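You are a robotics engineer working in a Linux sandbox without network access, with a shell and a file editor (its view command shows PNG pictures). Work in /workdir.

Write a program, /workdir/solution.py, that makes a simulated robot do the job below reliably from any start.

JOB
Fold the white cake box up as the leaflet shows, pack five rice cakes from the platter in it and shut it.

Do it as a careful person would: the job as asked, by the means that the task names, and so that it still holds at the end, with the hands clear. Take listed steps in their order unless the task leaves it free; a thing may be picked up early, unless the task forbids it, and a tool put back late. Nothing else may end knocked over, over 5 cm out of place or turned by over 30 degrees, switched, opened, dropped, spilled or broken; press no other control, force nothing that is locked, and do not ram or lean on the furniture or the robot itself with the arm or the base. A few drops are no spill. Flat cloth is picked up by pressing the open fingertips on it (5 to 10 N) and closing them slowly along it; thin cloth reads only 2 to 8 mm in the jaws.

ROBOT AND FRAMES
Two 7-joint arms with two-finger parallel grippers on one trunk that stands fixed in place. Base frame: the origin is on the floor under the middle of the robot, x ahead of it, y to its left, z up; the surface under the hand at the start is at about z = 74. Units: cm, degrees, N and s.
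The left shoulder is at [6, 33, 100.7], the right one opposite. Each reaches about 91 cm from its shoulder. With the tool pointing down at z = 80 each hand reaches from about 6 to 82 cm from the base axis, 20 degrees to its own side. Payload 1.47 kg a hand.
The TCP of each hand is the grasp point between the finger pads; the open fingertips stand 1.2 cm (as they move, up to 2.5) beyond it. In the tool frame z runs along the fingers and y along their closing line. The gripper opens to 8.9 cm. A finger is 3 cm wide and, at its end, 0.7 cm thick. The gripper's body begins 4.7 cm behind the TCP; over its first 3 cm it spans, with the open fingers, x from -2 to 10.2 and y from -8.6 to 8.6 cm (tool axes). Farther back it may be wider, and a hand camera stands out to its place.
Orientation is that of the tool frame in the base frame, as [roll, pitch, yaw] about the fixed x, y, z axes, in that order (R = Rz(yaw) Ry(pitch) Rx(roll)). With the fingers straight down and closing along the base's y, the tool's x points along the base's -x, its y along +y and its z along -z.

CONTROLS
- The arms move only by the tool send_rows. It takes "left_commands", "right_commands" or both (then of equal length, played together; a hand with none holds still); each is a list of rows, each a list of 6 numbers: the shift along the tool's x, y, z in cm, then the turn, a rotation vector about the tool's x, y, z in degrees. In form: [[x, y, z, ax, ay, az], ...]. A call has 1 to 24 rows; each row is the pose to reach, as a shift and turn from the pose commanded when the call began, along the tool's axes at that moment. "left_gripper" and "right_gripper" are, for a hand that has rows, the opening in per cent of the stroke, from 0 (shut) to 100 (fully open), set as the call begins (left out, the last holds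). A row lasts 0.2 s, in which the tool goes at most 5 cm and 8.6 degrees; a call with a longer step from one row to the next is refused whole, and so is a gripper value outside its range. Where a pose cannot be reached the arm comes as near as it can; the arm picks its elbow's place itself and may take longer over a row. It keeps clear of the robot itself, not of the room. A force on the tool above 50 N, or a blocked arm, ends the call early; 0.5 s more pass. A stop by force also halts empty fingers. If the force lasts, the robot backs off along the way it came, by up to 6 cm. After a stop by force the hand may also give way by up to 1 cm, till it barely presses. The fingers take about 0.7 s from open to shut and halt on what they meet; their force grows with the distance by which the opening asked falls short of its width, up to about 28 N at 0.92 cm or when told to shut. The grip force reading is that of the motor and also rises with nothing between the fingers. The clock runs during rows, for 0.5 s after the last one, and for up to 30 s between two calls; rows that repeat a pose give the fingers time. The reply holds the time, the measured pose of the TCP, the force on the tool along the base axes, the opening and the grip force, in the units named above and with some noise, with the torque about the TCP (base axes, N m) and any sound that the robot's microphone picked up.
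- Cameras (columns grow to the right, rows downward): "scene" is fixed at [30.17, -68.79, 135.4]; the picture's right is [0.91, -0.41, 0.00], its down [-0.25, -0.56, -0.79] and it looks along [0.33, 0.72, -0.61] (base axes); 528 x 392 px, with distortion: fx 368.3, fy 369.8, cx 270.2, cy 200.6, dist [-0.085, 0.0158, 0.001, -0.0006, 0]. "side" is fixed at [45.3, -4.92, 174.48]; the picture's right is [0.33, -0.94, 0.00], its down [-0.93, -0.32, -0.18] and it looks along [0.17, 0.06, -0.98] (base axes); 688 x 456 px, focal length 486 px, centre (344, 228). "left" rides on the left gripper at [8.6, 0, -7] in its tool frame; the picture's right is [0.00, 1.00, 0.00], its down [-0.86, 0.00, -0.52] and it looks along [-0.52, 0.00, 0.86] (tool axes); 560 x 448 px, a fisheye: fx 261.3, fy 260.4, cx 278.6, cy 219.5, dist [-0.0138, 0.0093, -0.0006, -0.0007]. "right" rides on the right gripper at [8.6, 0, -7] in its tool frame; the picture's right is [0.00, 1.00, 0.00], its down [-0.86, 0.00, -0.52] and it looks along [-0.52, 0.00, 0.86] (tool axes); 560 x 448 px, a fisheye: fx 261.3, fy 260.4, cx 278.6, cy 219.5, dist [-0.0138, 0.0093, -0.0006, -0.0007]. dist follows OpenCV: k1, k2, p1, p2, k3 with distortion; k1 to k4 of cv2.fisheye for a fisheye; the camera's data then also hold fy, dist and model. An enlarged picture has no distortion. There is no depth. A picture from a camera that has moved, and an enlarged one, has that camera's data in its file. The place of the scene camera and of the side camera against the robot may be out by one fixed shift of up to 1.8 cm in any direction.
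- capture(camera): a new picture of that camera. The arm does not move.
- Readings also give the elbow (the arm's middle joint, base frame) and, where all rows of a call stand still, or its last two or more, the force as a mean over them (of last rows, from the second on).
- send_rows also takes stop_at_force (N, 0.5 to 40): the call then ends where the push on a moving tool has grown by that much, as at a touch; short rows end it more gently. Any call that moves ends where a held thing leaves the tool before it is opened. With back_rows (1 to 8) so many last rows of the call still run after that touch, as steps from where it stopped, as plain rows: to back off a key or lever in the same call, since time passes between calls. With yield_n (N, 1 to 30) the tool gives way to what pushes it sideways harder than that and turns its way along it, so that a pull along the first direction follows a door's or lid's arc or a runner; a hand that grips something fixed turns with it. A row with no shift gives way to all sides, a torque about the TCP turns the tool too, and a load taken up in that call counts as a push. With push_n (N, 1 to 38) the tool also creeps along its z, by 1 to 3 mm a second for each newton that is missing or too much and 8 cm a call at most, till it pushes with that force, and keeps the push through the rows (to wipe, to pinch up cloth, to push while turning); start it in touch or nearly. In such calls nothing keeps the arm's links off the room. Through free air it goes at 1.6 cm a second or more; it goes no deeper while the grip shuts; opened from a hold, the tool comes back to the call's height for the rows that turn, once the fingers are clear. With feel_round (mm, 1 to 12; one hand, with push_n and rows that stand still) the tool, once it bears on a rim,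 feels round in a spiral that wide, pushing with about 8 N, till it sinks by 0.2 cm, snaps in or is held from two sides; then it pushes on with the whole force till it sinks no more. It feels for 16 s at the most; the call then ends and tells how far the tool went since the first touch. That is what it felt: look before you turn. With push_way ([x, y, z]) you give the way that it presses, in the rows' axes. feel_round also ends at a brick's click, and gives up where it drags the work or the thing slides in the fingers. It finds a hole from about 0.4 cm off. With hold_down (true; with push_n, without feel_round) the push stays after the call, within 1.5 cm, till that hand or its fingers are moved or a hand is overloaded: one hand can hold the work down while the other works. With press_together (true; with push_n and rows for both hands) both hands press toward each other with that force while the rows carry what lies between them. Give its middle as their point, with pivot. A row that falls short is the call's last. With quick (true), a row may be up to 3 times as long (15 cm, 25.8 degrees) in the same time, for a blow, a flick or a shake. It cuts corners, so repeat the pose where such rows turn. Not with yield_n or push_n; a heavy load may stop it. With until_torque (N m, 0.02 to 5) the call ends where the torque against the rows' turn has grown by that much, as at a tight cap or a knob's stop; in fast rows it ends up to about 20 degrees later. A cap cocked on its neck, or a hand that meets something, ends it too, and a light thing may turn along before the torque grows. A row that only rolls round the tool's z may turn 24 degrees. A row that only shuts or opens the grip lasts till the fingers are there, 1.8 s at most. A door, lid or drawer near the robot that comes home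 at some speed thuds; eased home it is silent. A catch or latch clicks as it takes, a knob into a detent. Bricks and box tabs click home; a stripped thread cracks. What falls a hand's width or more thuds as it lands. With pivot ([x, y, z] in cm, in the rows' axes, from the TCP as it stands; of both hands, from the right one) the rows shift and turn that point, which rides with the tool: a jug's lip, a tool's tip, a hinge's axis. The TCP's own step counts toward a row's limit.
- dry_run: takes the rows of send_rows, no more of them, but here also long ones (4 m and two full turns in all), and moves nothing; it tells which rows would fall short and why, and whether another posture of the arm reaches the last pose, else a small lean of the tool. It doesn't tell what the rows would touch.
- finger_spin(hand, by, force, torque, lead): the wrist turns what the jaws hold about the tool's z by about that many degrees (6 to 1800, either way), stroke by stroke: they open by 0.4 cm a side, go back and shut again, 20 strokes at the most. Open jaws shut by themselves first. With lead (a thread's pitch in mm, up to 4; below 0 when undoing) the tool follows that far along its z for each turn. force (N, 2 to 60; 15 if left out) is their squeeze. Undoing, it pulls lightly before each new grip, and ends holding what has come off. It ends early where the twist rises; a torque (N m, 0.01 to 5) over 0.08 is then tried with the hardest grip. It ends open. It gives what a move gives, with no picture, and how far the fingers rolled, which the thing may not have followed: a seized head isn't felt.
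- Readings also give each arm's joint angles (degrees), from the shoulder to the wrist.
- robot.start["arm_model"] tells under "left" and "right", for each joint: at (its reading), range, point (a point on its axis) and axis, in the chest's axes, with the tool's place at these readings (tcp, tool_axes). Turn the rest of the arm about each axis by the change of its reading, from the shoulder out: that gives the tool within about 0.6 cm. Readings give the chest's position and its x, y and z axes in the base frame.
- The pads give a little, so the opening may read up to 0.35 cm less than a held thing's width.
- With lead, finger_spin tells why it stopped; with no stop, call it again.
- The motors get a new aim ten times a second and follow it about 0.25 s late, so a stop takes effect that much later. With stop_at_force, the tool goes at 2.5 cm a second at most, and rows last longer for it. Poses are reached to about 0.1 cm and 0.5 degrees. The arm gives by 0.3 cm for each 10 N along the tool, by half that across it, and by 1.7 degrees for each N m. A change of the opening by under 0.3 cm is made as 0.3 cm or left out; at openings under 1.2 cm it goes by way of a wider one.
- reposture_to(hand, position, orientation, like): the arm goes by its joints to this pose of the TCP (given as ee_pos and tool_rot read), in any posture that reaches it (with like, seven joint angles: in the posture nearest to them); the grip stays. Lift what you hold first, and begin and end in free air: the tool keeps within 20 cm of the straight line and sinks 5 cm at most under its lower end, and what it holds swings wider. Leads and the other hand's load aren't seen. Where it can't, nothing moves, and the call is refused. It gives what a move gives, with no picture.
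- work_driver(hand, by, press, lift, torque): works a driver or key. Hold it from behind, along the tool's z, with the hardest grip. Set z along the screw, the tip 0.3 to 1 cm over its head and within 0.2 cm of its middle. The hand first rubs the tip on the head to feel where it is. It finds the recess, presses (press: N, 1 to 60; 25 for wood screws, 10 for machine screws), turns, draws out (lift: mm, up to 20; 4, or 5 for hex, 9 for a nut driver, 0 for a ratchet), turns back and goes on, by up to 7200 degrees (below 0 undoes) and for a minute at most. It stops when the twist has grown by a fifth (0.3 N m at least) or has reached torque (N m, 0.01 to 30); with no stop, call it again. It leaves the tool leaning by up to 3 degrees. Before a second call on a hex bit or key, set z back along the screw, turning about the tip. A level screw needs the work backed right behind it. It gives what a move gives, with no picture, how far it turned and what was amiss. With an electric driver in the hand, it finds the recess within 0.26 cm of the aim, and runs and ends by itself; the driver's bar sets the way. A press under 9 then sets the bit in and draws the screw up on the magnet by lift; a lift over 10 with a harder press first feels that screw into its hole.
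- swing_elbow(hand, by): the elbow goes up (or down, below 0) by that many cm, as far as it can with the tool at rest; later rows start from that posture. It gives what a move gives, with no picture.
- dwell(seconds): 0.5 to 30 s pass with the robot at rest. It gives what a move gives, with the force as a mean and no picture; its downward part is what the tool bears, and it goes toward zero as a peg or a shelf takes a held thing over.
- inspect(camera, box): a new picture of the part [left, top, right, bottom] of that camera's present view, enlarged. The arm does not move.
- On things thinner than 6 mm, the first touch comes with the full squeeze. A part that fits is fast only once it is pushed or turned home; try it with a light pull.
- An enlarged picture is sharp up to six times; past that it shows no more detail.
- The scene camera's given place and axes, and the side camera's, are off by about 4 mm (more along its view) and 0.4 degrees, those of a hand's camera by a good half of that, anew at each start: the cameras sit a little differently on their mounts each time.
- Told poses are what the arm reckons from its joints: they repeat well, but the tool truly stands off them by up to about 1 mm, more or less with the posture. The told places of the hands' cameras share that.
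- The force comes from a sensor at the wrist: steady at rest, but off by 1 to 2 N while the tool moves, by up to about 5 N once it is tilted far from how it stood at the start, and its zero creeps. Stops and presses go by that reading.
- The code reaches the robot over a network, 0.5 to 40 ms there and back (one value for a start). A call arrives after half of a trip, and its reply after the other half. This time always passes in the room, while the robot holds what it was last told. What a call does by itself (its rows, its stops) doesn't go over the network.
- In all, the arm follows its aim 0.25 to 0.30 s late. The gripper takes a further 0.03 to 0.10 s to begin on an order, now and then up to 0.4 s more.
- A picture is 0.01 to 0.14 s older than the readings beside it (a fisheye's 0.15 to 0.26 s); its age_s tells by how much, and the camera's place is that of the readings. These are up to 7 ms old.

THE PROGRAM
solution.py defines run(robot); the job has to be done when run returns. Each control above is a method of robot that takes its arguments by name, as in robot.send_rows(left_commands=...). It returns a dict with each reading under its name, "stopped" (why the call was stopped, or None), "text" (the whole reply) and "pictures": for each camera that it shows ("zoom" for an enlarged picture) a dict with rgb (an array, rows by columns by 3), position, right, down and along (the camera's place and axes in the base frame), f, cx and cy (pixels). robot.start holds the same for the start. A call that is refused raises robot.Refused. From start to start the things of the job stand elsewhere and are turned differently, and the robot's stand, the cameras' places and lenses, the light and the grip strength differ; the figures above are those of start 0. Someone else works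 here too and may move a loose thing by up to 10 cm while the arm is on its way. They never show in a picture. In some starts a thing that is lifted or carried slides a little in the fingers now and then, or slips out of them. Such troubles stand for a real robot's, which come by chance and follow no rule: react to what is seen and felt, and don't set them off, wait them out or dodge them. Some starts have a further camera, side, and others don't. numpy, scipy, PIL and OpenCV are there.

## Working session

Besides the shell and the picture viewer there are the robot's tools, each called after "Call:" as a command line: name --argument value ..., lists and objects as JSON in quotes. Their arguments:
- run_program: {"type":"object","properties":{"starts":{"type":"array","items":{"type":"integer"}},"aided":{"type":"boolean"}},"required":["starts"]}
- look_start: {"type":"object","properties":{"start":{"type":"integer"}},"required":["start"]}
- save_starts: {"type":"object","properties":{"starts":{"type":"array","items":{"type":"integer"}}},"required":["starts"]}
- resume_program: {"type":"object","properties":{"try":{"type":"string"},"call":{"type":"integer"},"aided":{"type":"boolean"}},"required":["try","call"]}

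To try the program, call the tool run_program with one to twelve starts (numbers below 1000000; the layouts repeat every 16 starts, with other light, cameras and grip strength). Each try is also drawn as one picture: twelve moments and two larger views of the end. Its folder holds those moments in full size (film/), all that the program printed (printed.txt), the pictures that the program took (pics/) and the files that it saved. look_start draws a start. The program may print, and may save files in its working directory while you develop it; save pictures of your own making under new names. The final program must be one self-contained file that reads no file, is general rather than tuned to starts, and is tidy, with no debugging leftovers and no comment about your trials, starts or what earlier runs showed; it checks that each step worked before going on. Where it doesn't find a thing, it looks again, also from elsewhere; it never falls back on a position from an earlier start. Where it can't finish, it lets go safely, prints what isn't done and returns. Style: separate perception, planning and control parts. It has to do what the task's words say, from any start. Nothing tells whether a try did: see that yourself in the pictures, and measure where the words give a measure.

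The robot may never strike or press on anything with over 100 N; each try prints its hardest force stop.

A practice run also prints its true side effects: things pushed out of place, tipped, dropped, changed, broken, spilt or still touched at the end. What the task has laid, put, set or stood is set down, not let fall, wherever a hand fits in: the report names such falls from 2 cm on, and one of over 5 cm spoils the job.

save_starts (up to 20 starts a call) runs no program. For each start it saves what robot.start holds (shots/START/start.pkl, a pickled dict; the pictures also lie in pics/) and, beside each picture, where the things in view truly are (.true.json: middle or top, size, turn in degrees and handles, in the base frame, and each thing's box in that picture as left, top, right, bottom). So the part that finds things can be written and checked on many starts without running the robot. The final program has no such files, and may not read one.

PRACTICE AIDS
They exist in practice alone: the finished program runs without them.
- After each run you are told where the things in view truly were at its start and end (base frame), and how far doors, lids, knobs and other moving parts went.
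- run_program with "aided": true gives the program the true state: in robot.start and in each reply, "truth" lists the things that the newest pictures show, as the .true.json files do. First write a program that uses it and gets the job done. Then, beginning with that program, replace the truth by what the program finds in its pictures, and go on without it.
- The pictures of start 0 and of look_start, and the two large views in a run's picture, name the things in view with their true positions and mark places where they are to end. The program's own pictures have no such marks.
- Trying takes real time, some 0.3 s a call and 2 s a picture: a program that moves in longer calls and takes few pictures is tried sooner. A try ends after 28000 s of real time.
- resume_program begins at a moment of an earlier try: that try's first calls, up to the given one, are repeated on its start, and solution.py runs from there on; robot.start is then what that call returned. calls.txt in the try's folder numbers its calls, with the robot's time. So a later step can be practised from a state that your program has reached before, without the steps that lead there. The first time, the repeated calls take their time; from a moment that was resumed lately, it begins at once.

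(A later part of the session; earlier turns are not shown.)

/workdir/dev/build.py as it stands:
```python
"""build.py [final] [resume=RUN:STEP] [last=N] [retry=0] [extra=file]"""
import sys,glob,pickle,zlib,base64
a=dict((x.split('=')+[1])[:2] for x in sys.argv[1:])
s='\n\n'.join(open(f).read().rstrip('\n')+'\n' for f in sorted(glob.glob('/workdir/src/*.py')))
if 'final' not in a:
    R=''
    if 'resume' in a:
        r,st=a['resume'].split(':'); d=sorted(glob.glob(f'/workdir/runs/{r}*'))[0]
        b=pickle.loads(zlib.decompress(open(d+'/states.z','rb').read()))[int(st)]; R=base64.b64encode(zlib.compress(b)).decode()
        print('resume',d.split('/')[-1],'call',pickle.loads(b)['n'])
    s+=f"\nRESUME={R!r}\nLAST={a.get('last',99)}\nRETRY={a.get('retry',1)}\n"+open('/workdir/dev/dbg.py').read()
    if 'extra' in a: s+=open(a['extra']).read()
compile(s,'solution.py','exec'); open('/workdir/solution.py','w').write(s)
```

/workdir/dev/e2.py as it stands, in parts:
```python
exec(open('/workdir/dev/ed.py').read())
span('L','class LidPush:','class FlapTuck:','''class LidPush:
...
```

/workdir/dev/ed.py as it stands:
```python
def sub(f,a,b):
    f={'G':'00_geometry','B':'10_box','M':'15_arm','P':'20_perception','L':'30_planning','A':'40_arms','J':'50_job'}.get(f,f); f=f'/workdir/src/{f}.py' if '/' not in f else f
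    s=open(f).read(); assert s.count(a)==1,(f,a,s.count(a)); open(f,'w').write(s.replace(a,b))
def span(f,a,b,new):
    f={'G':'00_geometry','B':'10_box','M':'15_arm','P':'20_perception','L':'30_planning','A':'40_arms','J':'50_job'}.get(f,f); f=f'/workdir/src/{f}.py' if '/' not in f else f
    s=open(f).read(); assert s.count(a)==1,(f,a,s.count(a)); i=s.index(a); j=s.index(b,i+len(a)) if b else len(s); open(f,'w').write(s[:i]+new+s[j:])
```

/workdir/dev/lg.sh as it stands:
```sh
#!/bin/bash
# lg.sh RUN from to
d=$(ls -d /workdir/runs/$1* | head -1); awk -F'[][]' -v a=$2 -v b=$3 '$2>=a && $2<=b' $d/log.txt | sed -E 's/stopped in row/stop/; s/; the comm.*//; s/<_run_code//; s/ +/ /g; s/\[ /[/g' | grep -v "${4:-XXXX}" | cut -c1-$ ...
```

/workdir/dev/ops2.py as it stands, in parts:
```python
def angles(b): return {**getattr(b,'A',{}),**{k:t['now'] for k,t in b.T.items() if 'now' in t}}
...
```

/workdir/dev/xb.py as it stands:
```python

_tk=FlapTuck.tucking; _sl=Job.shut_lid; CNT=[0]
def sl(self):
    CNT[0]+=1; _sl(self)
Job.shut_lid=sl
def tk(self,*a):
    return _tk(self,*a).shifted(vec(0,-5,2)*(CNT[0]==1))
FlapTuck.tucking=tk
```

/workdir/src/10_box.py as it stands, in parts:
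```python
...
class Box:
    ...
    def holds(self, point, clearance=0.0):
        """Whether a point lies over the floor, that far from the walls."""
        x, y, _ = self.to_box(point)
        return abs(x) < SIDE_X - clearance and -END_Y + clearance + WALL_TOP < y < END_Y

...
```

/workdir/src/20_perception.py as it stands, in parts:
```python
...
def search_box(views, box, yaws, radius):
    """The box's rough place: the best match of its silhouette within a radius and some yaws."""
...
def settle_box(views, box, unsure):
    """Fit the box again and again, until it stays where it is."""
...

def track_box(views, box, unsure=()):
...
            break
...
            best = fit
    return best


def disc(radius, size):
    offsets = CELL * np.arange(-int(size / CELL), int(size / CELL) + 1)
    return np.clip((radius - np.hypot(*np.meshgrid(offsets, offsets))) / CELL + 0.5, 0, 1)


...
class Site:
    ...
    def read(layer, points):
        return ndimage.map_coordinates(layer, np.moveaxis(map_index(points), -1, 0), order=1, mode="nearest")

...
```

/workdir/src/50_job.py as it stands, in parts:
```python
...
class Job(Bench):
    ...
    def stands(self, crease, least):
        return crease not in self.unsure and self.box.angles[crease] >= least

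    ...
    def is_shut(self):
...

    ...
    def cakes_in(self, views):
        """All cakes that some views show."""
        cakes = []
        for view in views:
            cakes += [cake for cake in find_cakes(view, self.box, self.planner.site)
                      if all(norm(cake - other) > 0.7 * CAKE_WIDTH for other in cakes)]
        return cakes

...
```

Call:
resume_program --try "059_start0" --call 505 --aided true

```text
start 0: the program ran to its end; ended at 1020 s after 63 calls; force stops 0; side effects: none; picture: runs/063_start0/film.png
truly, at the start (base frame, cm): white cake box middle [65.1, -12.0, 74.1], turned 126.0 degrees; rice cake middle [62.5, 15.6, 76.1], turned -145.0 degrees; white cake box inside top [64.9, -12.1, 74.3], turned 126.0 degrees; rice cake middle [70.6, 16.1, 76.1], turned -78.0 degrees; rice cake middle [59.5, 23.1, 76.1], turned 148.0 degrees; rice cake middle [72.6, 24.0, 76.1], turned -11.0 degrees; rice cake middle [65.8, 28.3, 76.1], turned 56.0 degrees; white cake box right back ear middle [50.0, -9.3, 74.1], turned to 0.0 degrees (shut 90.0, open 0.0); white cake box right lid wing middle [42.2, -16.2, 74.1], turned to 0.0 degrees (shut 90.0, open 0.0); white cake box back wall middle [56.5, -18.2, 74.1], turned to -0.0 degrees (shut 90.0, open 0.0); white cake box right side middle [58.6, -3.1, 74.1], turned to -0.0 degrees (shut 90.0, open 0.0); white cake box lid middle [48.3, -24.1, 74.1], turned to 0.0 degrees (shut 90.0, open 0.0); platter middle [66.2, 21.4, 74.5], turned -32.0 degrees; white cake box lid flap middle [40.6, -29.8, 74.1], turned to 0.0 degrees (shut 90.0, open 0.0); white cake box left back ear middle [63.0, -27.1, 74.1], turned to 0.0 degrees (shut 90.0, open 0.0); white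 cake box right front ear middle [67.3, 3.2, 74.1], turned to -0.0 degrees (shut 90.0, open 0.0)
truly, at the end (base frame, cm): white cake box middle [48.2, -2.6, 74.1], turned 164.0 degrees; rice cake middle [51.3, -7.4, 75.4], turned 148.0 degrees; white cake box inside top [48.2, -2.8, 74.3], turned 164.0 degrees; rice cake middle [43.5, -5.1, 75.4], turned -145.0 degrees; rice cake middle [53.2, -1.2, 75.4], turned 41.0 degrees; rice cake middle [44.8, 1.2, 75.4], turned -78.0 degrees; rice cake middle [48.3, -3.4, 75.4], turned -10.0 degrees; white cake box lid flap middle [46.7, -8.1, 93.6], turned to 52.6 degrees (shut 90.0, open 0.0); white cake box left lid wing middle [53.9, -11.9, 85.2], turned to 95.2 degrees (shut 90.0, open 0.0); white cake box lid middle [45.7, -11.6, 85.4], turned to 52.0 degrees (shut 90.0, open 0.0); white cake box right lid wing middle [38.3, -7.6, 85.2], turned to 89.9 degrees (shut 90.0, open 0.0); white cake box left back ear middle [51.8, -11.9, 76.5], turned to 87.5 degrees (shut 90.0, open 0.0); white cake box back wall middle [45.6, -11.9, 76.1], turned to 52.0 degrees (shut 90.0, open 0.0); white cake box wall top middle [50.3, 4.9, 79.0], turned to 83.2 degrees (shut 90.0, open 0.0); white cake box left side middle [56.5, -5.0, 76.6], turned to 90.5 degrees (shut 90.0, open 0.0); white cake box right back ear middle [40.3, -8.6, 76.6], turned to 88.1 degrees (shut 90.0, open 0.0)
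truly, parts that move: white cake box right back ear turns from 90 (shut) to 0 (open) degrees: 0 at the start, 0 to 90.1 on the way, 88.1 at the end; white cake box right lid wing turns from 90 (shut) to 0 (open) degrees: 0 at the start, 0 to 89.9 on the way, 89.9 at the end; white cake box back wall turns from 90 (shut) to 0 (open) degrees: -0 at the start, -0 to 90.5 on the way, 52 at the end; white cake box right side turns from 90 (shut) to 0 (open) degrees: -0 at the start, -0 to 89.5 on the way, 89.3 at the end; white cake box lid turns from 90 (shut) to 0 (open) degrees: 0 at the start, -1 to 85.8 on the way, 52 at the end; white cake box lid flap turns from 90 (shut) to 0 (open) degrees: 0 at the start, 0 to 61 on the way, 52.6 at the end; white cake box left back ear turns from 90 (shut) to 0 (open) degrees: 0 at the start, 0 to 90.1 on the way, 87.5 at the end; white cake box right front ear turns from 90 (shut) to 0 (open) degrees: -0 at the start, -0 to -0 on the way, -0 at the end
shut the lid: something has moved
calls 568 real 89 s clicks 2 front=89 top=83 inner=96 back=52 lid=52 flap=53 s+=89 w+=90 e++=88 s-=90 w-=95 e-+=88 e--=90
```

```bash
cd /workdir && W=150 bash dev/lg.sh 063 524 730 "press<\|route\|descend\|travel" | head -70
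```

```text
[524] withdraw<shut_lid l p[0.07 -14.01 10.53] F[-1.1 -3.6 -1.1] w0.0/20.0 
[525] shut_lid<sl l p[-0.01 -17.16 13.87] F[-1. -3.5 -1.1] w0.0/20.2 
[527] look moved 0.09 0.67/18 [48.07 -2.62 164.44] err [-0. 0.3 0.4] true [48.1, -2.9, 74.1] 164.0 tilt 0
[528] shut_lid<sl l p[0.03 -15.1 16.9 ] F[-1. -3.9 -0.9] w0.0/20.0 
[529] shut_lid<sl l p[-0. -12.53 12.48] F[-1.2 -4.1 -1.1] w0.0/20.2 
[530] shut_lid<sl l p[-0. -14.44 9.24] F[-1.2 -4. -1. ] w0.0/20.1 r p[0.1 4.95 6.76] F[0.6 -0.7 1.7] w8.07/0.5 lid=80 
[531] withdraw<shut_lid l p[-0.05 -21.86 15.45] F[-1. -3.7 -1.1] w0.0/20.1 
[532] feel<shut_lid r p[0.14 4.39 6.53] F[2.2 -0.3 7.1] w8.21/4.0 lid=86 
[533] wait<shut_lid l p[-0.05 -21.82 15.43] F[-0.8 -3.7 -1.3] w0.0/20.5 r p[0.12 4.4 6.52] F[1.8 -0.6 6.7] w8.15/3.0 
[534] withdraw<shut_lid r p[0.17 4.9 10.68] F[0.3 -0.4 0.5] w8.04/0.4 back=84 lid=68 flap=52 !! stop 3 (right hand): the held thing left the tool
[535] withdraw<shut_lid r p[-0. 6.14 23.9 ] F[0.5 -0.6 0.3] w8.04/0.0 lid=52 
[540] look moved 0.18 0.59/33 0.65/31 [48.23 -2.6 164.31] err [0.1 -0. 0.3] true [48.1, -2.6, 74.1] 164.0 tilt 0
[540] fold back=52 lid=52 clear 31 true back=52 lid=52
[544] look moved 0.28 0.64/34 [48.27 -2.41 164.81] err [0.2 0.2 0.8] true [48.1, -2.6, 74.1] 164.0 tilt 0
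[552] look moved 0.11 0.66/37 [48.23 -2.49 164.7 ] err [0. 0.1 0.7] true [48.2, -2.6, 74.1] 164.0 tilt 0
[555] shut_lid<sl r p[0.03 13.79 17.48] F[0.5 -0.4 0.6] w0.0/22.8 H11 
[556] shut_lid<sl r p[0.01 10.56 16.61] F[0.7 -0.3 0.7] w0.0/22.2 H12 
[557] shut_lid<sl r p[-0. 11.51 12.1 ] F[0.9 -0.3 0.5] w8.0/0.0 H12 
[558] feel<shut_lid r p[0.02 5.84 7.65] F[0.8 -0.1 3.1] w8.11/0.4 H12 back=88 lid=67 e-+=90 
[559] withdraw<shut_lid l p[0.11 -14.1 10.46] F[-1.3 -3.9 -1.1] w0.0/19.4 
[560] shut_lid<sl l p[-0.05 -17.2 13.96] F[-0.9 -3.6 -1.1] w0.0/20.1 s-=90 
[562] look moved 24.17 0.56/15 0.55/15 0.56/14 [47.91 -2.75 -15.94] err [-0.3 -0.2 -179.9] true [48.2, -2.6, 74.1] 164.0 tilt 0
[562] SETBACK something has moved 
[563] withdraw<release r p[0.29 -9.16 14.45] F[-0.6 0.2 0.8] w8.0/0.1 back=60 lid=58 
[568] look moved 17.57 0.30/12 0.29/12 0.55/28 0.55/28 [48.51 -3.28 74.3 ] err [0.3 -0.7 -89.7] true [48.2, -2.6, 74.1] 164.0 tilt 0
[568] fold back=83 lid=94 clear 7 true back=52 lid=52
[568] === done 18 err [0.3 -0.7 -89.7] true [48.2, -2.6, 74.1] 164.0 tilt 0 belief front=91 top=80 inner=96 back=83 lid=94 flap=93 s+=87 w+=90 e++=88 
```

```bash
cd /workdir && cat > dev/e3.py <<'E'
exec(open('/workdir/dev/ed.py').read())
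span('P','def track_box(','def disc(','''def track_box(views, box, unsure=()):
    """Look for the box where it was, then near there, then everywhere; a farther find must be clearly better."""
    best = settle_box(views, box, unsure)
    for turn, radius, least in ((48, 14, 0.45), (180, 50, 0.63)):
        if best.good and best.share > 0.6:
            break
        fit = settle_box(views, search_box(views, box, box.place[2] + np.arange(-turn, turn, 4), radius), unsure)
        if fit.good and fit.share > max(least, best.good * (best.share + 0.04)):
            best = fit
    return best


''')
sub('J','''        return self.stands("back", 80) and self.stands("lid", 175 - self.box.angles["back"])''','''        hidden = not any(self.box.holds(cake) for cake in self.cakes_in(self.views))
        return hidden and self.stands("back", 80) and self.stands("lid", 175 - self.box.angles["back"])''')
E
python3 dev/e3.py; python3 dev/build.py resume=059_start0:18 extra=dev/xb.py
```

```text
resume 059_start0 call 505
```

Call:
resume_program --try "059_start0" --call 505 --aided true

```text
start 0: the program ran to its end; ended at 1037 s after 66 calls; force stops 0; side effects: none; picture: runs/064_start0/film.png
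truly, at the start (base frame, cm): white cake box middle [65.1, -12.0, 74.1], turned 126.0 degrees; rice cake middle [62.5, 15.6, 76.1], turned -145.0 degrees; white cake box inside top [64.9, -12.1, 74.3], turned 126.0 degrees; rice cake middle [70.6, 16.1, 76.1], turned -78.0 degrees; rice cake middle [59.5, 23.1, 76.1], turned 148.0 degrees; rice cake middle [72.6, 24.0, 76.1], turned -11.0 degrees; rice cake middle [65.8, 28.3, 76.1], turned 56.0 degrees; white cake box right back ear middle [50.0, -9.3, 74.1], turned to 0.0 degrees (shut 90.0, open 0.0); white cake box right lid wing middle [42.2, -16.2, 74.1], turned to 0.0 degrees (shut 90.0, open 0.0); white cake box back wall middle [56.5, -18.2, 74.1], turned to -0.0 degrees (shut 90.0, open 0.0); white cake box right side middle [58.6, -3.1, 74.1], turned to -0.0 degrees (shut 90.0, open 0.0); white cake box lid middle [48.3, -24.1, 74.1], turned to 0.0 degrees (shut 90.0, open 0.0); platter middle [66.2, 21.4, 74.5], turned -32.0 degrees; white cake box lid flap middle [40.6, -29.8, 74.1], turned to 0.0 degrees (shut 90.0, open 0.0); white cake box left back ear middle [63.0, -27.1, 74.1], turned to 0.0 degrees (shut 90.0, open 0.0); white cake box right front ear middle [67.3, 3.2, 74.1], turned to -0.0 degrees (shut 90.0, open 0.0)
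truly, at the end (base frame, cm): white cake box middle [48.2, -2.6, 74.1], turned 164.0 degrees; rice cake middle [51.3, -7.4, 75.4], turned 148.0 degrees; white cake box inside top [48.2, -2.7, 74.3], turned 164.0 degrees; rice cake middle [43.5, -5.1, 75.4], turned -145.0 degrees; rice cake middle [53.3, -1.1, 75.4], turned 41.0 degrees; rice cake middle [48.3, -3.3, 75.4], turned -10.0 degrees; white cake box left back ear middle [51.9, -11.7, 76.5], turned to 89.5 degrees (shut 90.0, open 0.0); white cake box back wall middle [46.0, -10.5, 76.6], turned to 88.5 degrees (shut 90.0, open 0.0); white cake box wall top middle [50.3, 5.0, 79.0], turned to 83.3 degrees (shut 90.0, open 0.0); white cake box lid middle [48.1, -3.2, 78.7], turned to 93.4 degrees (shut 90.0, open 0.0); white cake box left lid wing middle [55.9, -5.1, 76.8], turned to 94.4 degrees (shut 90.0, open 0.0); white cake box left side middle [56.6, -4.9, 76.6], turned to 89.9 degrees (shut 90.0, open 0.0); white cake box right back ear middle [40.4, -8.5, 76.6], turned to 89.5 degrees (shut 90.0, open 0.0); white cake box front wall middle [50.4, 5.3, 76.6], turned to 89.4 degrees (shut 90.0, open 0.0); white cake box inner wall middle [50.2, 4.6, 76.7], turned to 95.8 degrees (shut 90.0, open 0.0); platter middle [66.2, 21.4, 74.5], turned -32.0 degrees
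truly, parts that move: white cake box right back ear turns from 90 (shut) to 0 (open) degrees: 0 at the start, 0 to 90.1 on the way, 89.5 at the end; white cake box right lid wing turns from 90 (shut) to 0 (open) degrees: 0 at the start, 0 to 89.9 on the way, 89.3 at the end; white cake box back wall turns from 90 (shut) to 0 (open) degrees: -0 at the start, -0 to 90.5 on the way, 88.5 at the end; white cake box right side turns from 90 (shut) to 0 (open) degrees: -0 at the start, -0 to 89.5 on the way, 89.5 at the end; white cake box lid turns from 90 (shut) to 0 (open) degrees: 0 at the start, -1 to 93.4 on the way, 93.4 at the end; white cake box lid flap turns from 90 (shut) to 0 (open) degrees: 0 at the start, 0 to 102.4 on the way, 86.5 at the end; white cake box left back ear turns from 90 (shut) to 0 (open) degrees: 0 at the start, 0 to 90.1 on the way, 89.5 at the end; white cake box right front ear turns from 90 (shut) to 0 (open) degrees: -0 at the start, -0 to -0 on the way, -0 at the end
calls 571 real 109 s clicks 2 front=89 top=83 inner=96 back=88 lid=93 flap=86 s+=90 w+=89 e++=90 s-=90 w-=94 e-+=90 e--=90
```

```bash
cd /workdir && W=150 bash dev/lg.sh 064 538 730 "press<\|route\|descend\|travel" | head -40; python3 dev/build.py
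```

```text
[539] look moved 0.33 0.66/35 [48.28 -2.52 164.13] err [0.1 -0. 0.1] true [48.2, -2.5, 74.1] 164.0 tilt 0
[539] fold back=52 lid=52 clear 31 true back=52 lid=52
[539] cakes left [51.3 -7.1] [48.3 -3.4] [53.2 -1.1] [44.8 1.3] [43.9 -4.8] err 0.2 0.1 0.0 0.0 0.5
[539] cakes right [53.3 -1.1] err 0.1
[539] cakes left [51.3 -7.1] [48.3 -3.4] [53.2 -1.1] [44.8 1.3] [43.9 -4.8] err 0.2 0.1 0.0 0.0 0.5
[539] cakes right [53.3 -1.1] err 0.1
[543] look moved 0.24 0.64/34 [48.34 -2.42 164.73] err [0.1 0.1 0.7] true [48.2, -2.5, 74.1] 164.0 tilt 0
[550] look moved 0.14 0.68/39 [48.29 -2.48 164.41] err [0.1 0. 0.4] true [48.2, -2.5, 74.1] 164.0 tilt 0
[553] shut_lid<sl r p[0.05 13.79 17.41] F[0.7 -0.3 1. ] w0.0/22.2 H11 
[554] shut_lid<sl r p[0.06 10.52 16.61] F[0.4 -0.4 0.5] w0.0/22.6 H12 
[555] shut_lid<sl r p[0.11 11.43 12. ] F[0.8 -0.5 0.5] w8.0/0.0 H12 
[556] feel<shut_lid r p[0.08 5.84 7.52] F[0.8 0.5 2.9] w8.11/0.1 H10 back=85 lid=71 e-+=89 
[557] withdraw<shut_lid l p[0.15 -14.05 10.71] F[-1.1 -3.8 -1.3] w0.0/20.4 
[558] shut_lid<sl l p[-0.07 -17.17 13.88] F[-1.1 -3.8 -1.1] w0.0/20.7 
[560] look moved 0.09 0.56/14 0.56/14 0.56/14 [48.28 -2.43 164.62] err [-0. 0.1 0.6] true [48.3, -2.5, 74.1] 164.0 tilt 0
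[561] shut_lid<sl l p[-0.01 -10.1 14.92] F[-1.4 -4. -1.3] w0.0/20.5 
[562] shut_lid<sl l p[-0.09 -7.89 10.47] F[-1.6 -8.4 -1. ] w0.0/20.2 flap=102 
[563] shut_lid<sl l p[-0.07 -9.4 7.25] F[-0.9 -3.8 -1. ] w0.0/20.1 r p[0.03 4.92 6.74] F[1.6 0.9 5. ] w8.15/1.4 back=88 lid=85 flap=92 
[564] withdraw<shut_lid l p[-0.04 -16.82 13.45] F[-1.3 -3.9 -1.2] w0.0/20.0 
[565] feel<shut_lid r p[0.03 4.56 6.08] F[1.7 0.6 5. ] w8.15/1.6 lid=93 flap=87 
[566] wait<shut_lid l p[-0.05 -16.78 13.42] F[-1. -4. -1.3] w0.0/20.9 r p[0.02 4.55 6.08] F[1. 0.3 4.7] w8.15/1.2 
[567] withdraw<shut_lid r p[0.05 6.04 23.85] F[0.5 -0.5 0. ] w8.0/0.1 
[571] look moved 0.26 0.65/29 [48.21 -2.56 164.04] err [0. 0. 0.] true [48.2, -2.6, 74.1] 164.0 tilt 0
[571] fold back=88 lid=96 clear 154 true back=88 lid=93
[571] cakes left err
[571] cakes right err
[571] === done 18 err [0. 0. 0.] true [48.2, -2.6, 74.1] 164.0 tilt 0 belief front=91 top=80 inner=96 back=88 lid=96 flap=90 s+=96 w+=90 e++=89 e+-=87
```

Call:
run_program --starts '[8,9,11,12,13,14,15]' --aided true

```text
start 8: the program ran to its end; ended at 387 s after 174 calls; force stops 0; side effects: none; picture: runs/065_start8/film.png
truly, at the start (base frame, cm): white cake box middle [60.7, -8.7, 74.1], turned -156.0 degrees; rice cake middle [55.1, 42.2, 76.1], turned 93.0 degrees; white cake box inside top [60.8, -8.8, 74.3], turned -156.0 degrees; rice cake middle [51.8, 34.8, 76.1], turned 160.0 degrees; rice cake middle [57.8, 29.4, 76.1], turned -133.0 degrees; rice cake middle [63.1, 41.4, 76.1], turned 26.0 degrees; rice cake middle [64.8, 33.4, 76.1], turned -41.0 degrees; white cake box right front ear middle [46.2, -3.5, 74.1], turned to -0.0 degrees (shut 90.0, open 0.0); white cake box right side middle [50.6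, -13.3, 74.1], turned to -0.0 degrees (shut 90.0, open 0.0); white cake box wall top middle [55.2, 3.4, 74.1], turned to -0.0 degrees (shut 90.0, open 0.0); white cake box inner wall middle [54.1, 5.9, 74.1], turned to -0.0 degrees (shut 90.0, open 0.0); white cake box front wall middle [56.3, 0.9, 74.1], turned to -0.0 degrees (shut 90.0, open 0.0); platter middle [58.5, 36.2, 74.5], turned 139.0 degrees; white cake box right back ear middle [55.0, -22.8, 74.1], turned to 0.0 degrees (shut 90.0, open 0.0); white cake box left front ear middle [66.3, 5.7, 74.1], turned to -0.0 degrees (shut 90.0, open 0.0); white cake box back wall middle [65.1, -18.3, 74.1], turned to -0.0 degrees (shut 90.0, open 0.0)
truly, at the end (base frame, cm): white cake box middle [46.8, -12.4, 74.1], turned 165.0 degrees; rice cake middle [55.1, 42.2, 76.1], turned 93.0 degrees; white cake box inside top [46.8, -12.6, 74.3], turned 165.0 degrees; rice cake middle [51.8, 34.8, 76.1], turned 160.0 degrees; rice cake middle [57.8, 29.4, 76.1], turned -133.0 degrees; rice cake middle [63.1, 41.4, 76.1], turned 26.0 degrees; rice cake middle [64.8, 33.4, 76.1], turned -41.0 degrees; white cake box left back ear middle [54.7, -25.4, 74.9], turned to 0.2 degrees (shut 90.0, open 0.0); white cake box left side middle [57.4, -15.2, 74.9], turned to 18.5 degrees (shut 90.0, open 0.0); white cake box back wall middle [44.1, -22.7, 74.2], turned to 0.0 degrees (shut 90.0, open 0.0); white cake box right back ear middle [35.3, -20.3, 76.5], turned to -6.4 degrees (shut 90.0, open 0.0); white cake box right side middle [38.2, -10.2, 76.6], turned to 84.2 degrees (shut 90.0, open 0.0); platter middle [58.5, 36.2, 74.5], turned 139.0 degrees; white cake box left lid wing middle [51.2, -35.3, 74.2], turned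 to 0.1 degrees (shut 90.0, open 0.0); white cake box left front ear middle [60.1, -4.8, 74.9], turned to 0.0 degrees (shut 90.0, open 0.0); white cake box lid middle [41.6, -32.4, 74.2], turned to -0.0 degrees (shut 90.0, open 0.0)
truly, parts that move: white cake box right front ear turns from 90 (shut) to 0 (open) degrees: -0 at the start, -18.1 to -0 on the way, -6.4 at the end; white cake box right side turns from 90 (shut) to 0 (open) degrees: -0 at the start, -0 to 142.5 on the way, 84.2 at the end; white cake box wall top turns from 90 (shut) to 0 (open) degrees: -0 at the start, -0 to -0 on the way, -0 at the end; white cake box inner wall turns from 90 (shut) to 0 (open) degrees: -0 at the start, -0 to -0 on the way, -0 at the end; white cake box front wall turns from 90 (shut) to 0 (open) degrees: -0 at the start, -0 to 0.1 on the way, 0 at the end; white cake box right back ear turns from 90 (shut) to 0 (open) degrees: 0 at the start, -18 to 0.1 on the way, -6.4 at the end; white cake box left front ear turns from 90 (shut) to 0 (open) degrees: -0 at the start, -0 to 0.1 on the way, 0 at the end; white cake box back wall turns from 90 (shut) to 0 (open) degrees: -0 at the start, -0 to 0.1 on the way, 0 at the end
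fold up side wall 2: the edge slipped off the finger
fold up side wall 2: the box isn't seen
fold up side wall 2: the box isn't seen
fold up side wall 2: the box isn't seen
fold up side wall 2: the box isn't seen
fold up side wall 2: the box isn't seen
FAILED 2 fold up side wall 2
calls 174 real 242 s clicks 0 s+=84 e++=-6 e+-=-6 s-=18

start 9: the program ran to its end; ended at 1077 s after 588 calls; force stops 0; side effects: none; picture: runs/065_start9/film.png
truly, at the start (base frame, cm): white cake box middle [40.9, -18.9, 74.1], turned 170.0 degrees; rice cake middle [55.0, 22.1, 76.1], turned -40.0 degrees; white cake box inside top [40.9, -19.1, 74.3], turned 170.0 degrees; rice cake middle [50.6, 28.9, 76.1], turned 52.0 degrees; rice cake middle [49.9, 15.8, 76.1], turned -107.0 degrees; rice cake middle [42.3, 18.7, 76.1], turned -174.0 degrees; rice cake middle [42.8, 26.8, 76.1], turned 119.0 degrees; white cake box wall top middle [43.2, -5.8, 74.1], turned to -0.0 degrees (shut 90.0, open 0.0); white cake box inner wall middle [43.7, -3.2, 74.1], turned to -0.0 degrees (shut 90.0, open 0.0); white cake box front wall middle [42.7, -8.5, 74.1], turned to -0.0 degrees (shut 90.0, open 0.0); white cake box left front ear middle [53.6, -10.3, 74.1], turned to -0.0 degrees (shut 90.0, open 0.0); platter middle [48.1, 22.5, 74.5], turned -128.0 degrees; white cake box right front ear middle [31.9, -6.4, 74.1], turned to -0.0 degrees (shut 90.0, open 0.0); white cake box left side middle [51.8, -20.8, 74.1], turned to -0.0 degrees (shut 90.0, open 0.0); white cake box right side middle [30.0, -17.0, 74.1], turned to -0.0 degrees (shut 90.0, open 0.0); white cake box back wall middle [39.1, -29.3, 74.1], turned to -0.0 degrees (shut 90.0, open 0.0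)
truly, at the end (base frame, cm): white cake box middle [48.3, -3.8, 74.1], turned 165.0 degrees; rice cake middle [52.0, -8.7, 75.4], turned -174.0 degrees; white cake box inside top [48.2, -4.0, 74.3], turned 165.0 degrees; rice cake middle [43.5, -6.4, 75.4], turned 118.0 degrees; rice cake middle [53.4, -2.4, 75.4], turned -108.0 degrees; rice cake middle [44.8, -0.1, 75.4], turned 32.0 degrees; rice cake middle [48.2, -4.5, 75.4], turned -41.0 degrees; white cake box left back ear middle [52.0, -13.0, 76.6], turned to 89.6 degrees (shut 90.0, open 0.0); white cake box back wall middle [46.1, -11.7, 76.6], turned to 89.8 degrees (shut 90.0, open 0.0); white cake box lid middle [48.2, -4.3, 79.0], turned to 90.1 degrees (shut 90.0, open 0.0); platter middle [48.1, 22.5, 74.5], turned -128.0 degrees; white cake box left lid wing middle [56.1, -6.2, 77.1], turned to 92.4 degrees (shut 90.0, open 0.0); white cake box left side middle [56.7, -6.1, 76.6], turned to 89.1 degrees (shut 90.0, open 0.0); white cake box wall top middle [50.4, 3.7, 79.0], turned to 81.0 degrees (shut 90.0, open 0.0); white cake box right back ear middle [40.4, -9.8, 76.6], turned to 89.6 degrees (shut 90.0, open 0.0); white cake box front wall middle [50.5, 4.1, 76.6], turned to 89.5 degrees (shut 90.0, open 0.0)
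truly, parts that move: white cake box wall top turns from 90 (shut) to 0 (open) degrees: -0 at the start, -0 to 98.5 on the way, 81 at the end; white cake box inner wall turns from 90 (shut) to 0 (open) degrees: -0 at the start, -0 to 109.8 on the way, 98.1 at the end; white cake box front wall turns from 90 (shut) to 0 (open) degrees: -0 at the start, -0 to 90.9 on the way, 89.5 at the end; white cake box left front ear turns from 90 (shut) to 0 (open) degrees: -0 at the start, -17 to 146.3 on the way, 89.6 at the end; white cake box right front ear turns from 90 (shut) to 0 (open) degrees: -0 at the start, -14 to 147.3 on the way, 89.6 at the end; white cake box left side turns from 90 (shut) to 0 (open) degrees: -0 at the start, -0 to 142.2 on the way, 89.1 at the end; white cake box right side turns from 90 (shut) to 0 (open) degrees: -0 at the start, -0 to 141.2 on the way, 89.2 at the end; white cake box back wall turns from 90 (shut) to 0 (open) degrees: -0 at the start, -0.1 to 90.5 on the way, 89.8 at the end
fold up side wall 1: the edge slipped off the finger
fold in the left wing: the edge slipped off the finger
calls 588 real 752 s clicks 2 front=90 top=81 inner=98 back=90 lid=90 flap=90 s+=89 w+=91 e++=90 e+-=90 s-=89 w-=92 e-+=90 e--=90

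start 11: the program ran to its end; ended at 1112 s after 610 calls; force stops 0; side effects: none; picture: runs/065_start11/film.png
truly, at the start (base frame, cm): white cake box middle [54.3, -5.7, 74.1], turned 158.0 degrees; rice cake middle [42.8, 31.6, 76.1], turned 131.0 degrees; white cake box inside top [54.2, -5.8, 74.3], turned 158.0 degrees; rice cake middle [44.1, 23.6, 76.1], turned -162.0 degrees; rice cake middle [50.0, 35.3, 76.1], turned 64.0 degrees; rice cake middle [55.8, 29.6, 76.1], turned -28.0 degrees; rice cake middle [52.1, 22.4, 76.1], turned -95.0 degrees; platter middle [48.9, 28.5, 74.5], turned -116.0 degrees; white cake box right side middle [44.1, -1.5, 74.1], turned to -0.0 degrees (shut 90.0, open 0.0); white cake box right back ear middle [40.1, -11.2, 74.1], turned to 0.0 degrees (shut 90.0, open 0.0); white cake box back wall middle [50.3, -15.5, 74.1], turned to -0.0 degrees (shut 90.0, open 0.0); white cake box right front ear middle [48.2, 8.5, 74.1], turned to -0.0 degrees (shut 90.0, open 0.0); white cake box front wall middle [58.3, 4.1, 74.1], turned to -0.0 degrees (shut 90.0, open 0.0); white cake box wall top middle [59.4, 6.6, 74.1], turned to -0.0 degrees (shut 90.0, open 0.0); white cake box right lid wing middle [37.0, -21.2, 74.1], turned to 0.0 degrees (shut 90.0, open 0.0); white cake box left side middle [64.5, -9.9, 74.1], turned to -0.0 degrees (shut 90.0, open 0.0)
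truly, at the end (base frame, cm): white cake box middle [48.3, -3.9, 74.1], turned 165.0 degrees; white cake box inside top [48.2, -4.1, 74.3], turned 165.0 degrees; rice cake middle [44.8, -0.2, 75.4], turned -96.0 degrees; rice cake middle [48.4, -4.7, 75.4], turned -42.0 degrees; white cake box left back ear middle [52.0, -13.1, 76.6], turned to 89.6 degrees (shut 90.0, open 0.0); white cake box back wall middle [46.1, -11.8, 76.6], turned to 90.0 degrees (shut 90.0, open 0.0); white cake box lid middle [48.1, -4.4, 78.9], turned to 90.7 degrees (shut 90.0, open 0.0); platter middle [49.0, 28.5, 74.5], turned -116.0 degrees; white cake box left lid wing middle [56.0, -6.2, 77.0], turned to 93.3 degrees (shut 90.0, open 0.0); white cake box left side middle [56.6, -6.2, 76.6], turned to 89.2 degrees (shut 90.0, open 0.0); white cake box wall top middle [50.3, 3.7, 79.0], turned to 81.0 degrees (shut 90.0, open 0.0); white cake box right back ear middle [40.4, -9.9, 76.6], turned to 89.6 degrees (shut 90.0, open 0.0); white cake box front wall middle [50.4, 4.0, 76.6], turned to 89.5 degrees (shut 90.0, open 0.0); white cake box right front ear middle [44.8, 5.2, 76.6], turned to 89.6 degrees (shut 90.0, open 0.0); white cake box inner wall middle [50.2, 3.3, 76.7], turned to 98.0 degrees (shut 90.0, open 0.0); white cake box lid flap middle [50.1, 3.0, 76.8], turned to 89.6 degrees (shut 90.0, open 0.0)
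truly, parts that move: white cake box right side turns from 90 (shut) to 0 (open) degrees: -0 at the start, -0 to 137.8 on the way, 89.2 at the end; white cake box right back ear turns from 90 (shut) to 0 (open) degrees: 0 at the start, -6.7 to 149.2 on the way, 89.6 at the end; white cake box back wall turns from 90 (shut) to 0 (open) degrees: -0 at the start, -0.1 to 90.5 on the way, 90 at the end; white cake box right front ear turns from 90 (shut) to 0 (open) degrees: -0 at the start, -6.7 to 146.2 on the way, 89.6 at the end; white cake box front wall turns from 90 (shut) to 0 (open) degrees: -0 at the start, -0 to 91.2 on the way, 89.5 at the end; white cake box wall top turns from 90 (shut) to 0 (open) degrees: -0 at the start, -0 to 97.4 on the way, 81 at the end; white cake box right lid wing turns from 90 (shut) to 0 (open) degrees: 0 at the start, 0 to 151.7 on the way, 90 at the end; white cake box left side turns from 90 (shut) to 0 (open) degrees: -0 at the start, -0 to 139.7 on the way, 89.2 at the end
fold up side wall 1: the edge slipped off the finger
fold up side wall 2: the edge slipped off the finger
fold in the left wing: the edge slipped off the finger
calls 610 real 775 s clicks 2 front=90 top=81 inner=98 back=90 lid=91 flap=90 s+=89 w+=90 e++=90 e+-=90 s-=89 w-=93 e-+=90 e--=90

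start 12: the program ran to its end; ended at 1033 s after 565 calls; force stops 2, the hardest at 50 N; side effects: none; picture: runs/065_start12/film.png
truly, at the start (base frame, cm): white cake box middle [41.0, -10.8, 74.1], turned -117.0 degrees; rice cake middle [38.2, 22.1, 76.1], turned 175.0 degrees; white cake box inside top [41.2, -10.9, 74.3], turned -117.0 degrees; rice cake middle [40.7, 29.8, 76.1], turned 108.0 degrees; rice cake middle [48.9, 29.7, 76.1], turned 16.0 degrees; rice cake middle [44.7, 17.3, 76.1], turned -118.0 degrees; rice cake middle [51.3, 22.0, 76.1], turned -51.0 degrees; white cake box left side middle [46.1, -1.0, 74.1], turned to -0.0 degrees (shut 90.0, open 0.0); white cake box left back ear middle [55.4, -5.8, 74.1], turned to 0.0 degrees (shut 90.0, open 0.0); white cake box back wall middle [50.4, -15.7, 74.1], turned to -0.0 degrees (shut 90.0, open 0.0); white cake box left front ear middle [36.5, 3.9, 74.1], turned to -0.0 degrees (shut 90.0, open 0.0); white cake box front wall middle [31.6, -6.0, 74.1], turned to -0.0 degrees (shut 90.0, open 0.0); platter middle [44.7, 24.2, 74.5], turned -72.0 degrees; white cake box wall top middle [29.2, -4.7, 74.1], turned to -0.0 degrees (shut 90.0, open 0.0); white cake box right side middle [35.9, -20.6, 74.1], turned to -0.0 degrees (shut 90.0, open 0.0); white cake box inner wall middle [26.8, -3.5, 74.1], turned to -0.0 degrees (shut 90.0, open 0.0)
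truly, at the end (base frame, cm): white cake box middle [48.5, -4.8, 74.1], turned 164.0 degrees; rice cake middle [51.4, -9.7, 75.4], turned 173.0 degrees; white cake box inside top [48.4, -5.0, 74.3], turned 164.0 degrees; rice cake middle [43.4, -7.3, 75.4], turned 92.0 degrees; rice cake middle [53.4, -3.4, 75.4], turned -119.0 degrees; rice cake middle [45.1, -1.1, 75.4], turned 0.0 degrees; rice cake middle [48.3, -5.4, 75.4], turned -52.0 degrees; white cake box left back ear middle [52.1, -14.0, 76.6], turned to 89.4 degrees (shut 90.0, open 0.0); white cake box back wall middle [46.2, -12.7, 76.6], turned to 88.1 degrees (shut 90.0, open 0.0); white cake box lid middle [48.3, -5.4, 78.7], turned to 94.0 degrees (shut 90.0, open 0.0); white cake box left lid wing middle [56.1, -7.4, 76.8], turned to 94.5 degrees (shut 90.0, open 0.0); platter middle [44.7, 24.2, 74.5], turned -72.0 degrees; white cake box left side middle [56.8, -7.2, 76.6], turned to 89.5 degrees (shut 90.0, open 0.0); white cake box wall top middle [50.6, 2.8, 79.0], turned to 86.6 degrees (shut 90.0, open 0.0); white cake box front wall middle [50.7, 3.1, 76.6], turned to 89.4 degrees (shut 90.0, open 0.0); white cake box right front ear middle [45.1, 4.3, 76.6], turned to 89.6 degrees (shut 90.0, open 0.0)
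truly, parts that move: white cake box left side turns from 90 (shut) to 0 (open) degrees: -0 at the start, -0 to 143.6 on the way, 89.5 at the end; white cake box left back ear turns from 90 (shut) to 0 (open) degrees: 0 at the start, -20.9 to 147.4 on the way, 89.4 at the end; white cake box back wall turns from 90 (shut) to 0 (open) degrees: -0 at the start, -0.4 to 90.5 on the way, 88.1 at the end; white cake box left front ear turns from 90 (shut) to 0 (open) degrees: -0 at the start, -21 to 147.5 on the way, 89.6 at the end; white cake box front wall turns from 90 (shut) to 0 (open) degrees: -0 at the start, -0 to 90.8 on the way, 89.4 at the end; white cake box wall top turns from 90 (shut) to 0 (open) degrees: -0 at the start, -0 to 98.6 on the way, 86.6 at the end; white cake box right side turns from 90 (shut) to 0 (open) degrees: -0 at the start, -0 to 142.7 on the way, 89.5 at the end; white cake box inner wall turns from 90 (shut) to 0 (open) degrees: -0 at the start, -0 to 108.2 on the way, 92.5 at the end
lift the lid: stopped in row 3 (left hand): the force on the tool passed its limit at 50 N (the readings are from after the stop); the commanded pose is now the measured one
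lift the lid: stopped in row 3 (left hand): the force on the tool passed its limit at 50 N (the readings are from after the stop); the commanded pose is now the measured one
calls 565 real 712 s clicks 2 front=89 top=87 inner=92 back=88 lid=94 flap=86 s+=90 w+=90 e++=90 e+-=90 s-=90 w-=94 e-+=89 e--=90

start 13: the program ran to its end; ended at 1035 s after 553 calls; force stops 0; side effects: none; picture: runs/065_start13/film.png
truly, at the start (base frame, cm): white cake box middle [50.3, -14.0, 74.1], turned -126.0 degrees; rice cake middle [37.3, 26.3, 76.1], turned -175.0 degrees; white cake box inside top [50.4, -14.1, 74.3], turned -126.0 degrees; rice cake middle [45.1, 24.0, 76.1], turned -108.0 degrees; rice cake middle [44.8, 37.1, 76.1], turned 51.0 degrees; rice cake middle [37.1, 34.4, 76.1], turned 118.0 degrees; rice cake middle [49.7, 30.6, 76.1], turned -16.0 degrees; white cake box front wall middle [41.7, -7.8, 74.1], turned to -0.0 degrees (shut 90.0, open 0.0); white cake box wall top middle [39.5, -6.2, 74.1], turned to -0.0 degrees (shut 90.0, open 0.0); white cake box left front ear middle [48.1, 1.2, 74.1], turned to -0.0 degrees (shut 90.0, open 0.0); white cake box inner wall middle [37.3, -4.7, 74.1], turned to -0.0 degrees (shut 90.0, open 0.0); white cake box left side middle [56.8, -5.1, 74.1], turned to -0.0 degrees (shut 90.0, open 0.0); platter middle [42.8, 30.5, 74.5], turned 164.0 degrees; white cake box right front ear middle [35.1, -16.7, 74.1], turned to -0.0 degrees (shut 90.0, open 0.0); white cake box right side middle [43.8, -23.0, 74.1], turned to -0.0 degrees (shut 90.0, open 0.0); white cake box back wall middle [58.9, -20.2, 74.1], turned to -0.0 degrees (shut 90.0, open 0.0)
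truly, at the end (base frame, cm): white cake box middle [48.0, -3.8, 74.1], turned 165.0 degrees; rice cake middle [51.1, -8.6, 75.4], turned 102.0 degrees; white cake box inside top [48.0, -4.0, 74.3], turned 165.0 degrees; rice cake middle [43.2, -6.4, 75.4], turned -176.0 degrees; rice cake middle [53.2, -2.3, 75.4], turned 36.0 degrees; rice cake middle [44.6, -0.1, 75.4], turned -108.0 degrees; rice cake middle [47.9, -4.5, 75.4], turned -31.0 degrees; white cake box left back ear middle [51.7, -13.0, 76.6], turned to 89.6 degrees (shut 90.0, open 0.0); white cake box back wall middle [45.9, -11.7, 76.6], turned to 89.6 degrees (shut 90.0, open 0.0); white cake box lid middle [47.9, -4.3, 78.8], turned to 91.3 degrees (shut 90.0, open 0.0); white cake box left lid wing middle [55.8, -6.2, 77.0], turned to 93.7 degrees (shut 90.0, open 0.0); white cake box wall top middle [50.1, 3.8, 79.0], turned to 81.3 degrees (shut 90.0, open 0.0); white cake box left side middle [56.4, -6.1, 76.6], turned to 89.2 degrees (shut 90.0, open 0.0); white cake box right back ear middle [40.2, -9.8, 76.6], turned to 89.6 degrees (shut 90.0, open 0.0); platter middle [42.8, 30.5, 74.5], turned 164.0 degrees; white cake box front wall middle [50.2, 4.1, 76.6], turned to 89.5 degrees (shut 90.0, open 0.0)
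truly, parts that move: white cake box front wall turns from 90 (shut) to 0 (open) degrees: -0 at the start, -0 to 91.2 on the way, 89.5 at the end; white cake box wall top turns from 90 (shut) to 0 (open) degrees: -0 at the start, -0 to 98.4 on the way, 81.3 at the end; white cake box left front ear turns from 90 (shut) to 0 (open) degrees: -0 at the start, -12.3 to 149 on the way, 89.6 at the end; white cake box inner wall turns from 90 (shut) to 0 (open) degrees: -0 at the start, -0 to 109.4 on the way, 97.8 at the end; white cake box left side turns from 90 (shut) to 0 (open) degrees: -0 at the start, -0 to 140.4 on the way, 89.2 at the end; white cake box right front ear turns from 90 (shut) to 0 (open) degrees: -0 at the start, -11.4 to 149.1 on the way, 89.6 at the end; white cake box right side turns from 90 (shut) to 0 (open) degrees: -0 at the start, -0 to 140 on the way, 89.2 at the end; white cake box back wall turns from 90 (shut) to 0 (open) degrees: -0 at the start, -0.1 to 90.5 on the way, 89.6 at the end
fold in the left wing: the edge slipped off the finger
calls 553 real 699 s clicks 2 front=90 top=81 inner=98 back=90 lid=91 flap=89 s+=89 w+=91 e++=90 e+-=90 s-=89 w-=94 e-+=90 e--=90

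start 14: the program ran to its end; ended at 1023 s after 541 calls; force stops 1, the hardest at 50 N; side effects: none; picture: runs/065_start14/film.png
truly, at the start (base frame, cm): white cake box middle [58.2, -13.3, 74.1], turned -109.0 degrees; rice cake middle [48.5, 23.9, 76.1], turned 168.0 degrees; white cake box inside top [58.4, -13.3, 74.3], turned -109.0 degrees; rice cake middle [54.8, 18.8, 76.1], turned -125.0 degrees; rice cake middle [51.4, 31.5, 76.1], turned 101.0 degrees; rice cake middle [59.5, 31.1, 76.1], turned 34.0 degrees; rice cake middle [61.6, 23.2, 76.1], turned -58.0 degrees; white cake box wall top middle [45.7, -8.8, 74.1], turned to -0.0 degrees (shut 90.0, open 0.0); white cake box inner wall middle [43.1, -7.9, 74.1], turned to -0.0 degrees (shut 90.0, open 0.0); white cake box front wall middle [48.3, -9.7, 74.1], turned to -0.0 degrees (shut 90.0, open 0.0); platter middle [55.1, 25.7, 74.5], turned -146.0 degrees; white cake box right front ear middle [44.4, -20.1, 74.1], turned to -0.0 degrees (shut 90.0, open 0.0); white cake box left front ear middle [51.8, 0.7, 74.1], turned to -0.0 degrees (shut 90.0, open 0.0); white cake box right side middle [54.6, -23.7, 74.1], turned to -0.0 degrees (shut 90.0, open 0.0); white cake box left side middle [61.9, -2.8, 74.1], turned to -0.0 degrees (shut 90.0, open 0.0); white cake box back wall middle [68.2, -16.8, 74.1], turned to -0.0 degrees (shut 90.0, open 0.0)
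truly, at the end (base frame, cm): white cake box middle [48.2, -3.8, 74.1], turned 165.0 degrees; rice cake middle [51.6, -8.4, 75.4], turned 167.0 degrees; white cake box inside top [48.1, -3.9, 74.3], turned 165.0 degrees; rice cake middle [43.3, -6.1, 75.4], turned 85.0 degrees; rice cake middle [53.3, -2.2, 75.4], turned -126.0 degrees; rice cake middle [45.0, 0.1, 75.4], turned 19.0 degrees; rice cake middle [48.4, -4.1, 75.4], turned -59.0 degrees; white cake box left back ear middle [51.9, -12.9, 76.6], turned to 89.6 degrees (shut 90.0, open 0.0); white cake box back wall middle [46.1, -11.7, 76.6], turned to 89.6 degrees (shut 90.0, open 0.0); platter middle [55.1, 25.7, 74.5], turned -146.0 degrees; white cake box lid middle [48.0, -4.3, 78.7], turned to 92.4 degrees (shut 90.0, open 0.0); white cake box left lid wing middle [55.9, -6.1, 76.8], turned to 94.4 degrees (shut 90.0, open 0.0); white cake box wall top middle [50.2, 3.8, 79.0], turned to 84.9 degrees (shut 90.0, open 0.0); white cake box left side middle [56.6, -6.0, 76.6], turned to 89.4 degrees (shut 90.0, open 0.0); white cake box right back ear middle [40.4, -9.8, 76.6], turned to 89.6 degrees (shut 90.0, open 0.0); white cake box front wall middle [50.3, 4.1, 76.6], turned to 89.4 degrees (shut 90.0, open 0.0)
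truly, parts that move: white cake box wall top turns from 90 (shut) to 0 (open) degrees: -0 at the start, -0 to 98.3 on the way, 84.9 at the end; white cake box inner wall turns from 90 (shut) to 0 (open) degrees: -0 at the start, -0 to 109.2 on the way, 94.2 at the end; white cake box front wall turns from 90 (shut) to 0 (open) degrees: -0 at the start, -0 to 90.8 on the way, 89.4 at the end; white cake box right front ear turns from 90 (shut) to 0 (open) degrees: -0 at the start, -22.4 to 146.4 on the way, 89.6 at the end; white cake box left front ear turns from 90 (shut) to 0 (open) degrees: -0 at the start, -14.9 to 145.5 on the way, 89.6 at the end; white cake box right side turns from 90 (shut) to 0 (open) degrees: -0 at the start, -0 to 144.1 on the way, 89.5 at the end; white cake box left side turns from 90 (shut) to 0 (open) degrees: -0 at the start, -0 to 141.5 on the way, 89.4 at the end; white cake box back wall turns from 90 (shut) to 0 (open) degrees: -0 at the start, -0.6 to 90.5 on the way, 89.6 at the end
lift the lid: stopped in row 3 (left hand): the force on the tool passed its limit at 50 N (the readings are from after the stop); the commanded pose is now the measured one
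calls 541 real 713 s clicks 2 front=89 top=85 inner=94 back=90 lid=92 flap=88 s+=90 w+=92 e++=90 e+-=90 s-=89 w-=94 e-+=90 e--=90

start 15: the program ran to its end; ended at 388 s after 176 calls; force stops 0; side effects: none; picture: runs/065_start15/film.png
truly, at the start (base frame, cm): white cake box middle [37.2, -17.7, 74.1], turned -60.0 degrees; rice cake middle [49.2, 29.3, 76.1], turned 31.0 degrees; white cake box inside top [37.4, -17.6, 74.3], turned -60.0 degrees; rice cake middle [50.9, 21.4, 76.1], turned -61.0 degrees; rice cake middle [41.2, 30.2, 76.1], turned 98.0 degrees; rice cake middle [43.8, 17.4, 76.1], turned -128.0 degrees; rice cake middle [37.8, 22.8, 76.1], turned 165.0 degrees; white cake box back wall middle [46.3, -12.4, 74.1], turned to -0.0 degrees (shut 90.0, open 0.0); white cake box left back ear middle [40.7, -2.9, 74.1], turned to 0.0 degrees (shut 90.0, open 0.0); white cake box lid middle [55.0, -7.3, 74.1], turned to 0.0 degrees (shut 90.0, open 0.0); white cake box left lid wing middle [50.2, 1.5, 74.1], turned to 0.0 degrees (shut 90.0, open 0.0); white cake box right back ear middle [51.9, -21.9, 74.1], turned to 0.0 degrees (shut 90.0, open 0.0); white cake box left side middle [31.6, -8.1, 74.1], turned to -0.0 degrees (shut 90.0, open 0.0); white cake box right lid wing middle [60.4, -15.8, 74.1], turned to 0.0 degrees (shut 90.0, open 0.0); white cake box right side middle [42.8, -27.3, 74.1], turned to -0.0 degrees (shut 90.0, open 0.0); white cake box lid flap middle [63.3, -2.4, 74.1], turned to 0.0 degrees (shut 90.0, open 0.0)
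truly, at the end (base frame, cm): white cake box middle [47.0, -12.7, 74.1], turned 165.0 degrees; rice cake middle [49.2, 29.3, 76.1], turned 31.0 degrees; white cake box inside top [47.0, -12.8, 74.3], turned 165.0 degrees; rice cake middle [50.9, 21.4, 76.1], turned -61.0 degrees; rice cake middle [41.2, 30.2, 76.1], turned 98.0 degrees; rice cake middle [43.8, 17.4, 76.1], turned -128.0 degrees; rice cake middle [37.8, 22.8, 76.1], turned 165.0 degrees; white cake box left back ear middle [54.8, -25.7, 75.0], turned to 0.1 degrees (shut 90.0, open 0.0); white cake box left side middle [57.6, -15.5, 75.0], turned to 20.2 degrees (shut 90.0, open 0.0); platter middle [44.6, 24.2, 74.5], turned -149.0 degrees; white cake box back wall middle [44.3, -22.9, 74.1], turned to 0.0 degrees (shut 90.0, open 0.0); white cake box right side middle [38.5, -10.3, 76.6], turned to 84.4 degrees (shut 90.0, open 0.0); white cake box right back ear middle [35.4, -20.4, 76.5], turned to -6.8 degrees (shut 90.0, open 0.0); white cake box left lid wing middle [51.2, -35.5, 74.2], turned to 0.0 degrees (shut 90.0, open 0.0); white cake box left front ear middle [60.4, -5.2, 75.0], turned to 0.0 degrees (shut 90.0, open 0.0); white cake box lid middle [41.6, -32.6, 74.1], turned to -0.0 degrees (shut 90.0, open 0.0)
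truly, parts that move: white cake box back wall turns from 90 (shut) to 0 (open) degrees: -0 at the start, -0 to 0.1 on the way, 0 at the end; white cake box left back ear turns from 90 (shut) to 0 (open) degrees: 0 at the start, 0 to 0.1 on the way, 0.1 at the end; white cake box lid turns from 90 (shut) to 0 (open) degrees: 0 at the start, 0 to 0 on the way, -0 at the end; white cake box left lid wing turns from 90 (shut) to 0 (open) degrees: 0 at the start, 0 to 0 on the way, 0 at the end; white cake box right back ear turns from 90 (shut) to 0 (open) degrees: 0 at the start, -18.7 to 0 on the way, -6.8 at the end; white cake box left side turns from 90 (shut) to 0 (open) degrees: -0 at the start, -0 to 20.3 on the way, 20.2 at the end; white cake box right lid wing turns from 90 (shut) to 0 (open) degrees: 0 at the start, 0 to 0 on the way, 0 at the end; white cake box right side turns from 90 (shut) to 0 (open) degrees: -0 at the start, -0 to 142.8 on the way, 84.4 at the end
fold up side wall 2: the box isn't seen
fold up side wall 2: the edge slipped off the finger
fold up side wall 2: the box isn't seen
fold up side wall 2: the box isn't seen
fold up side wall 2: the box isn't seen
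fold up side wall 2: the box isn't seen
FAILED 2 fold up side wall 2
calls 176 real 242 s clicks 0 s+=84 e++=-7 e+-=-7 s-=20
```

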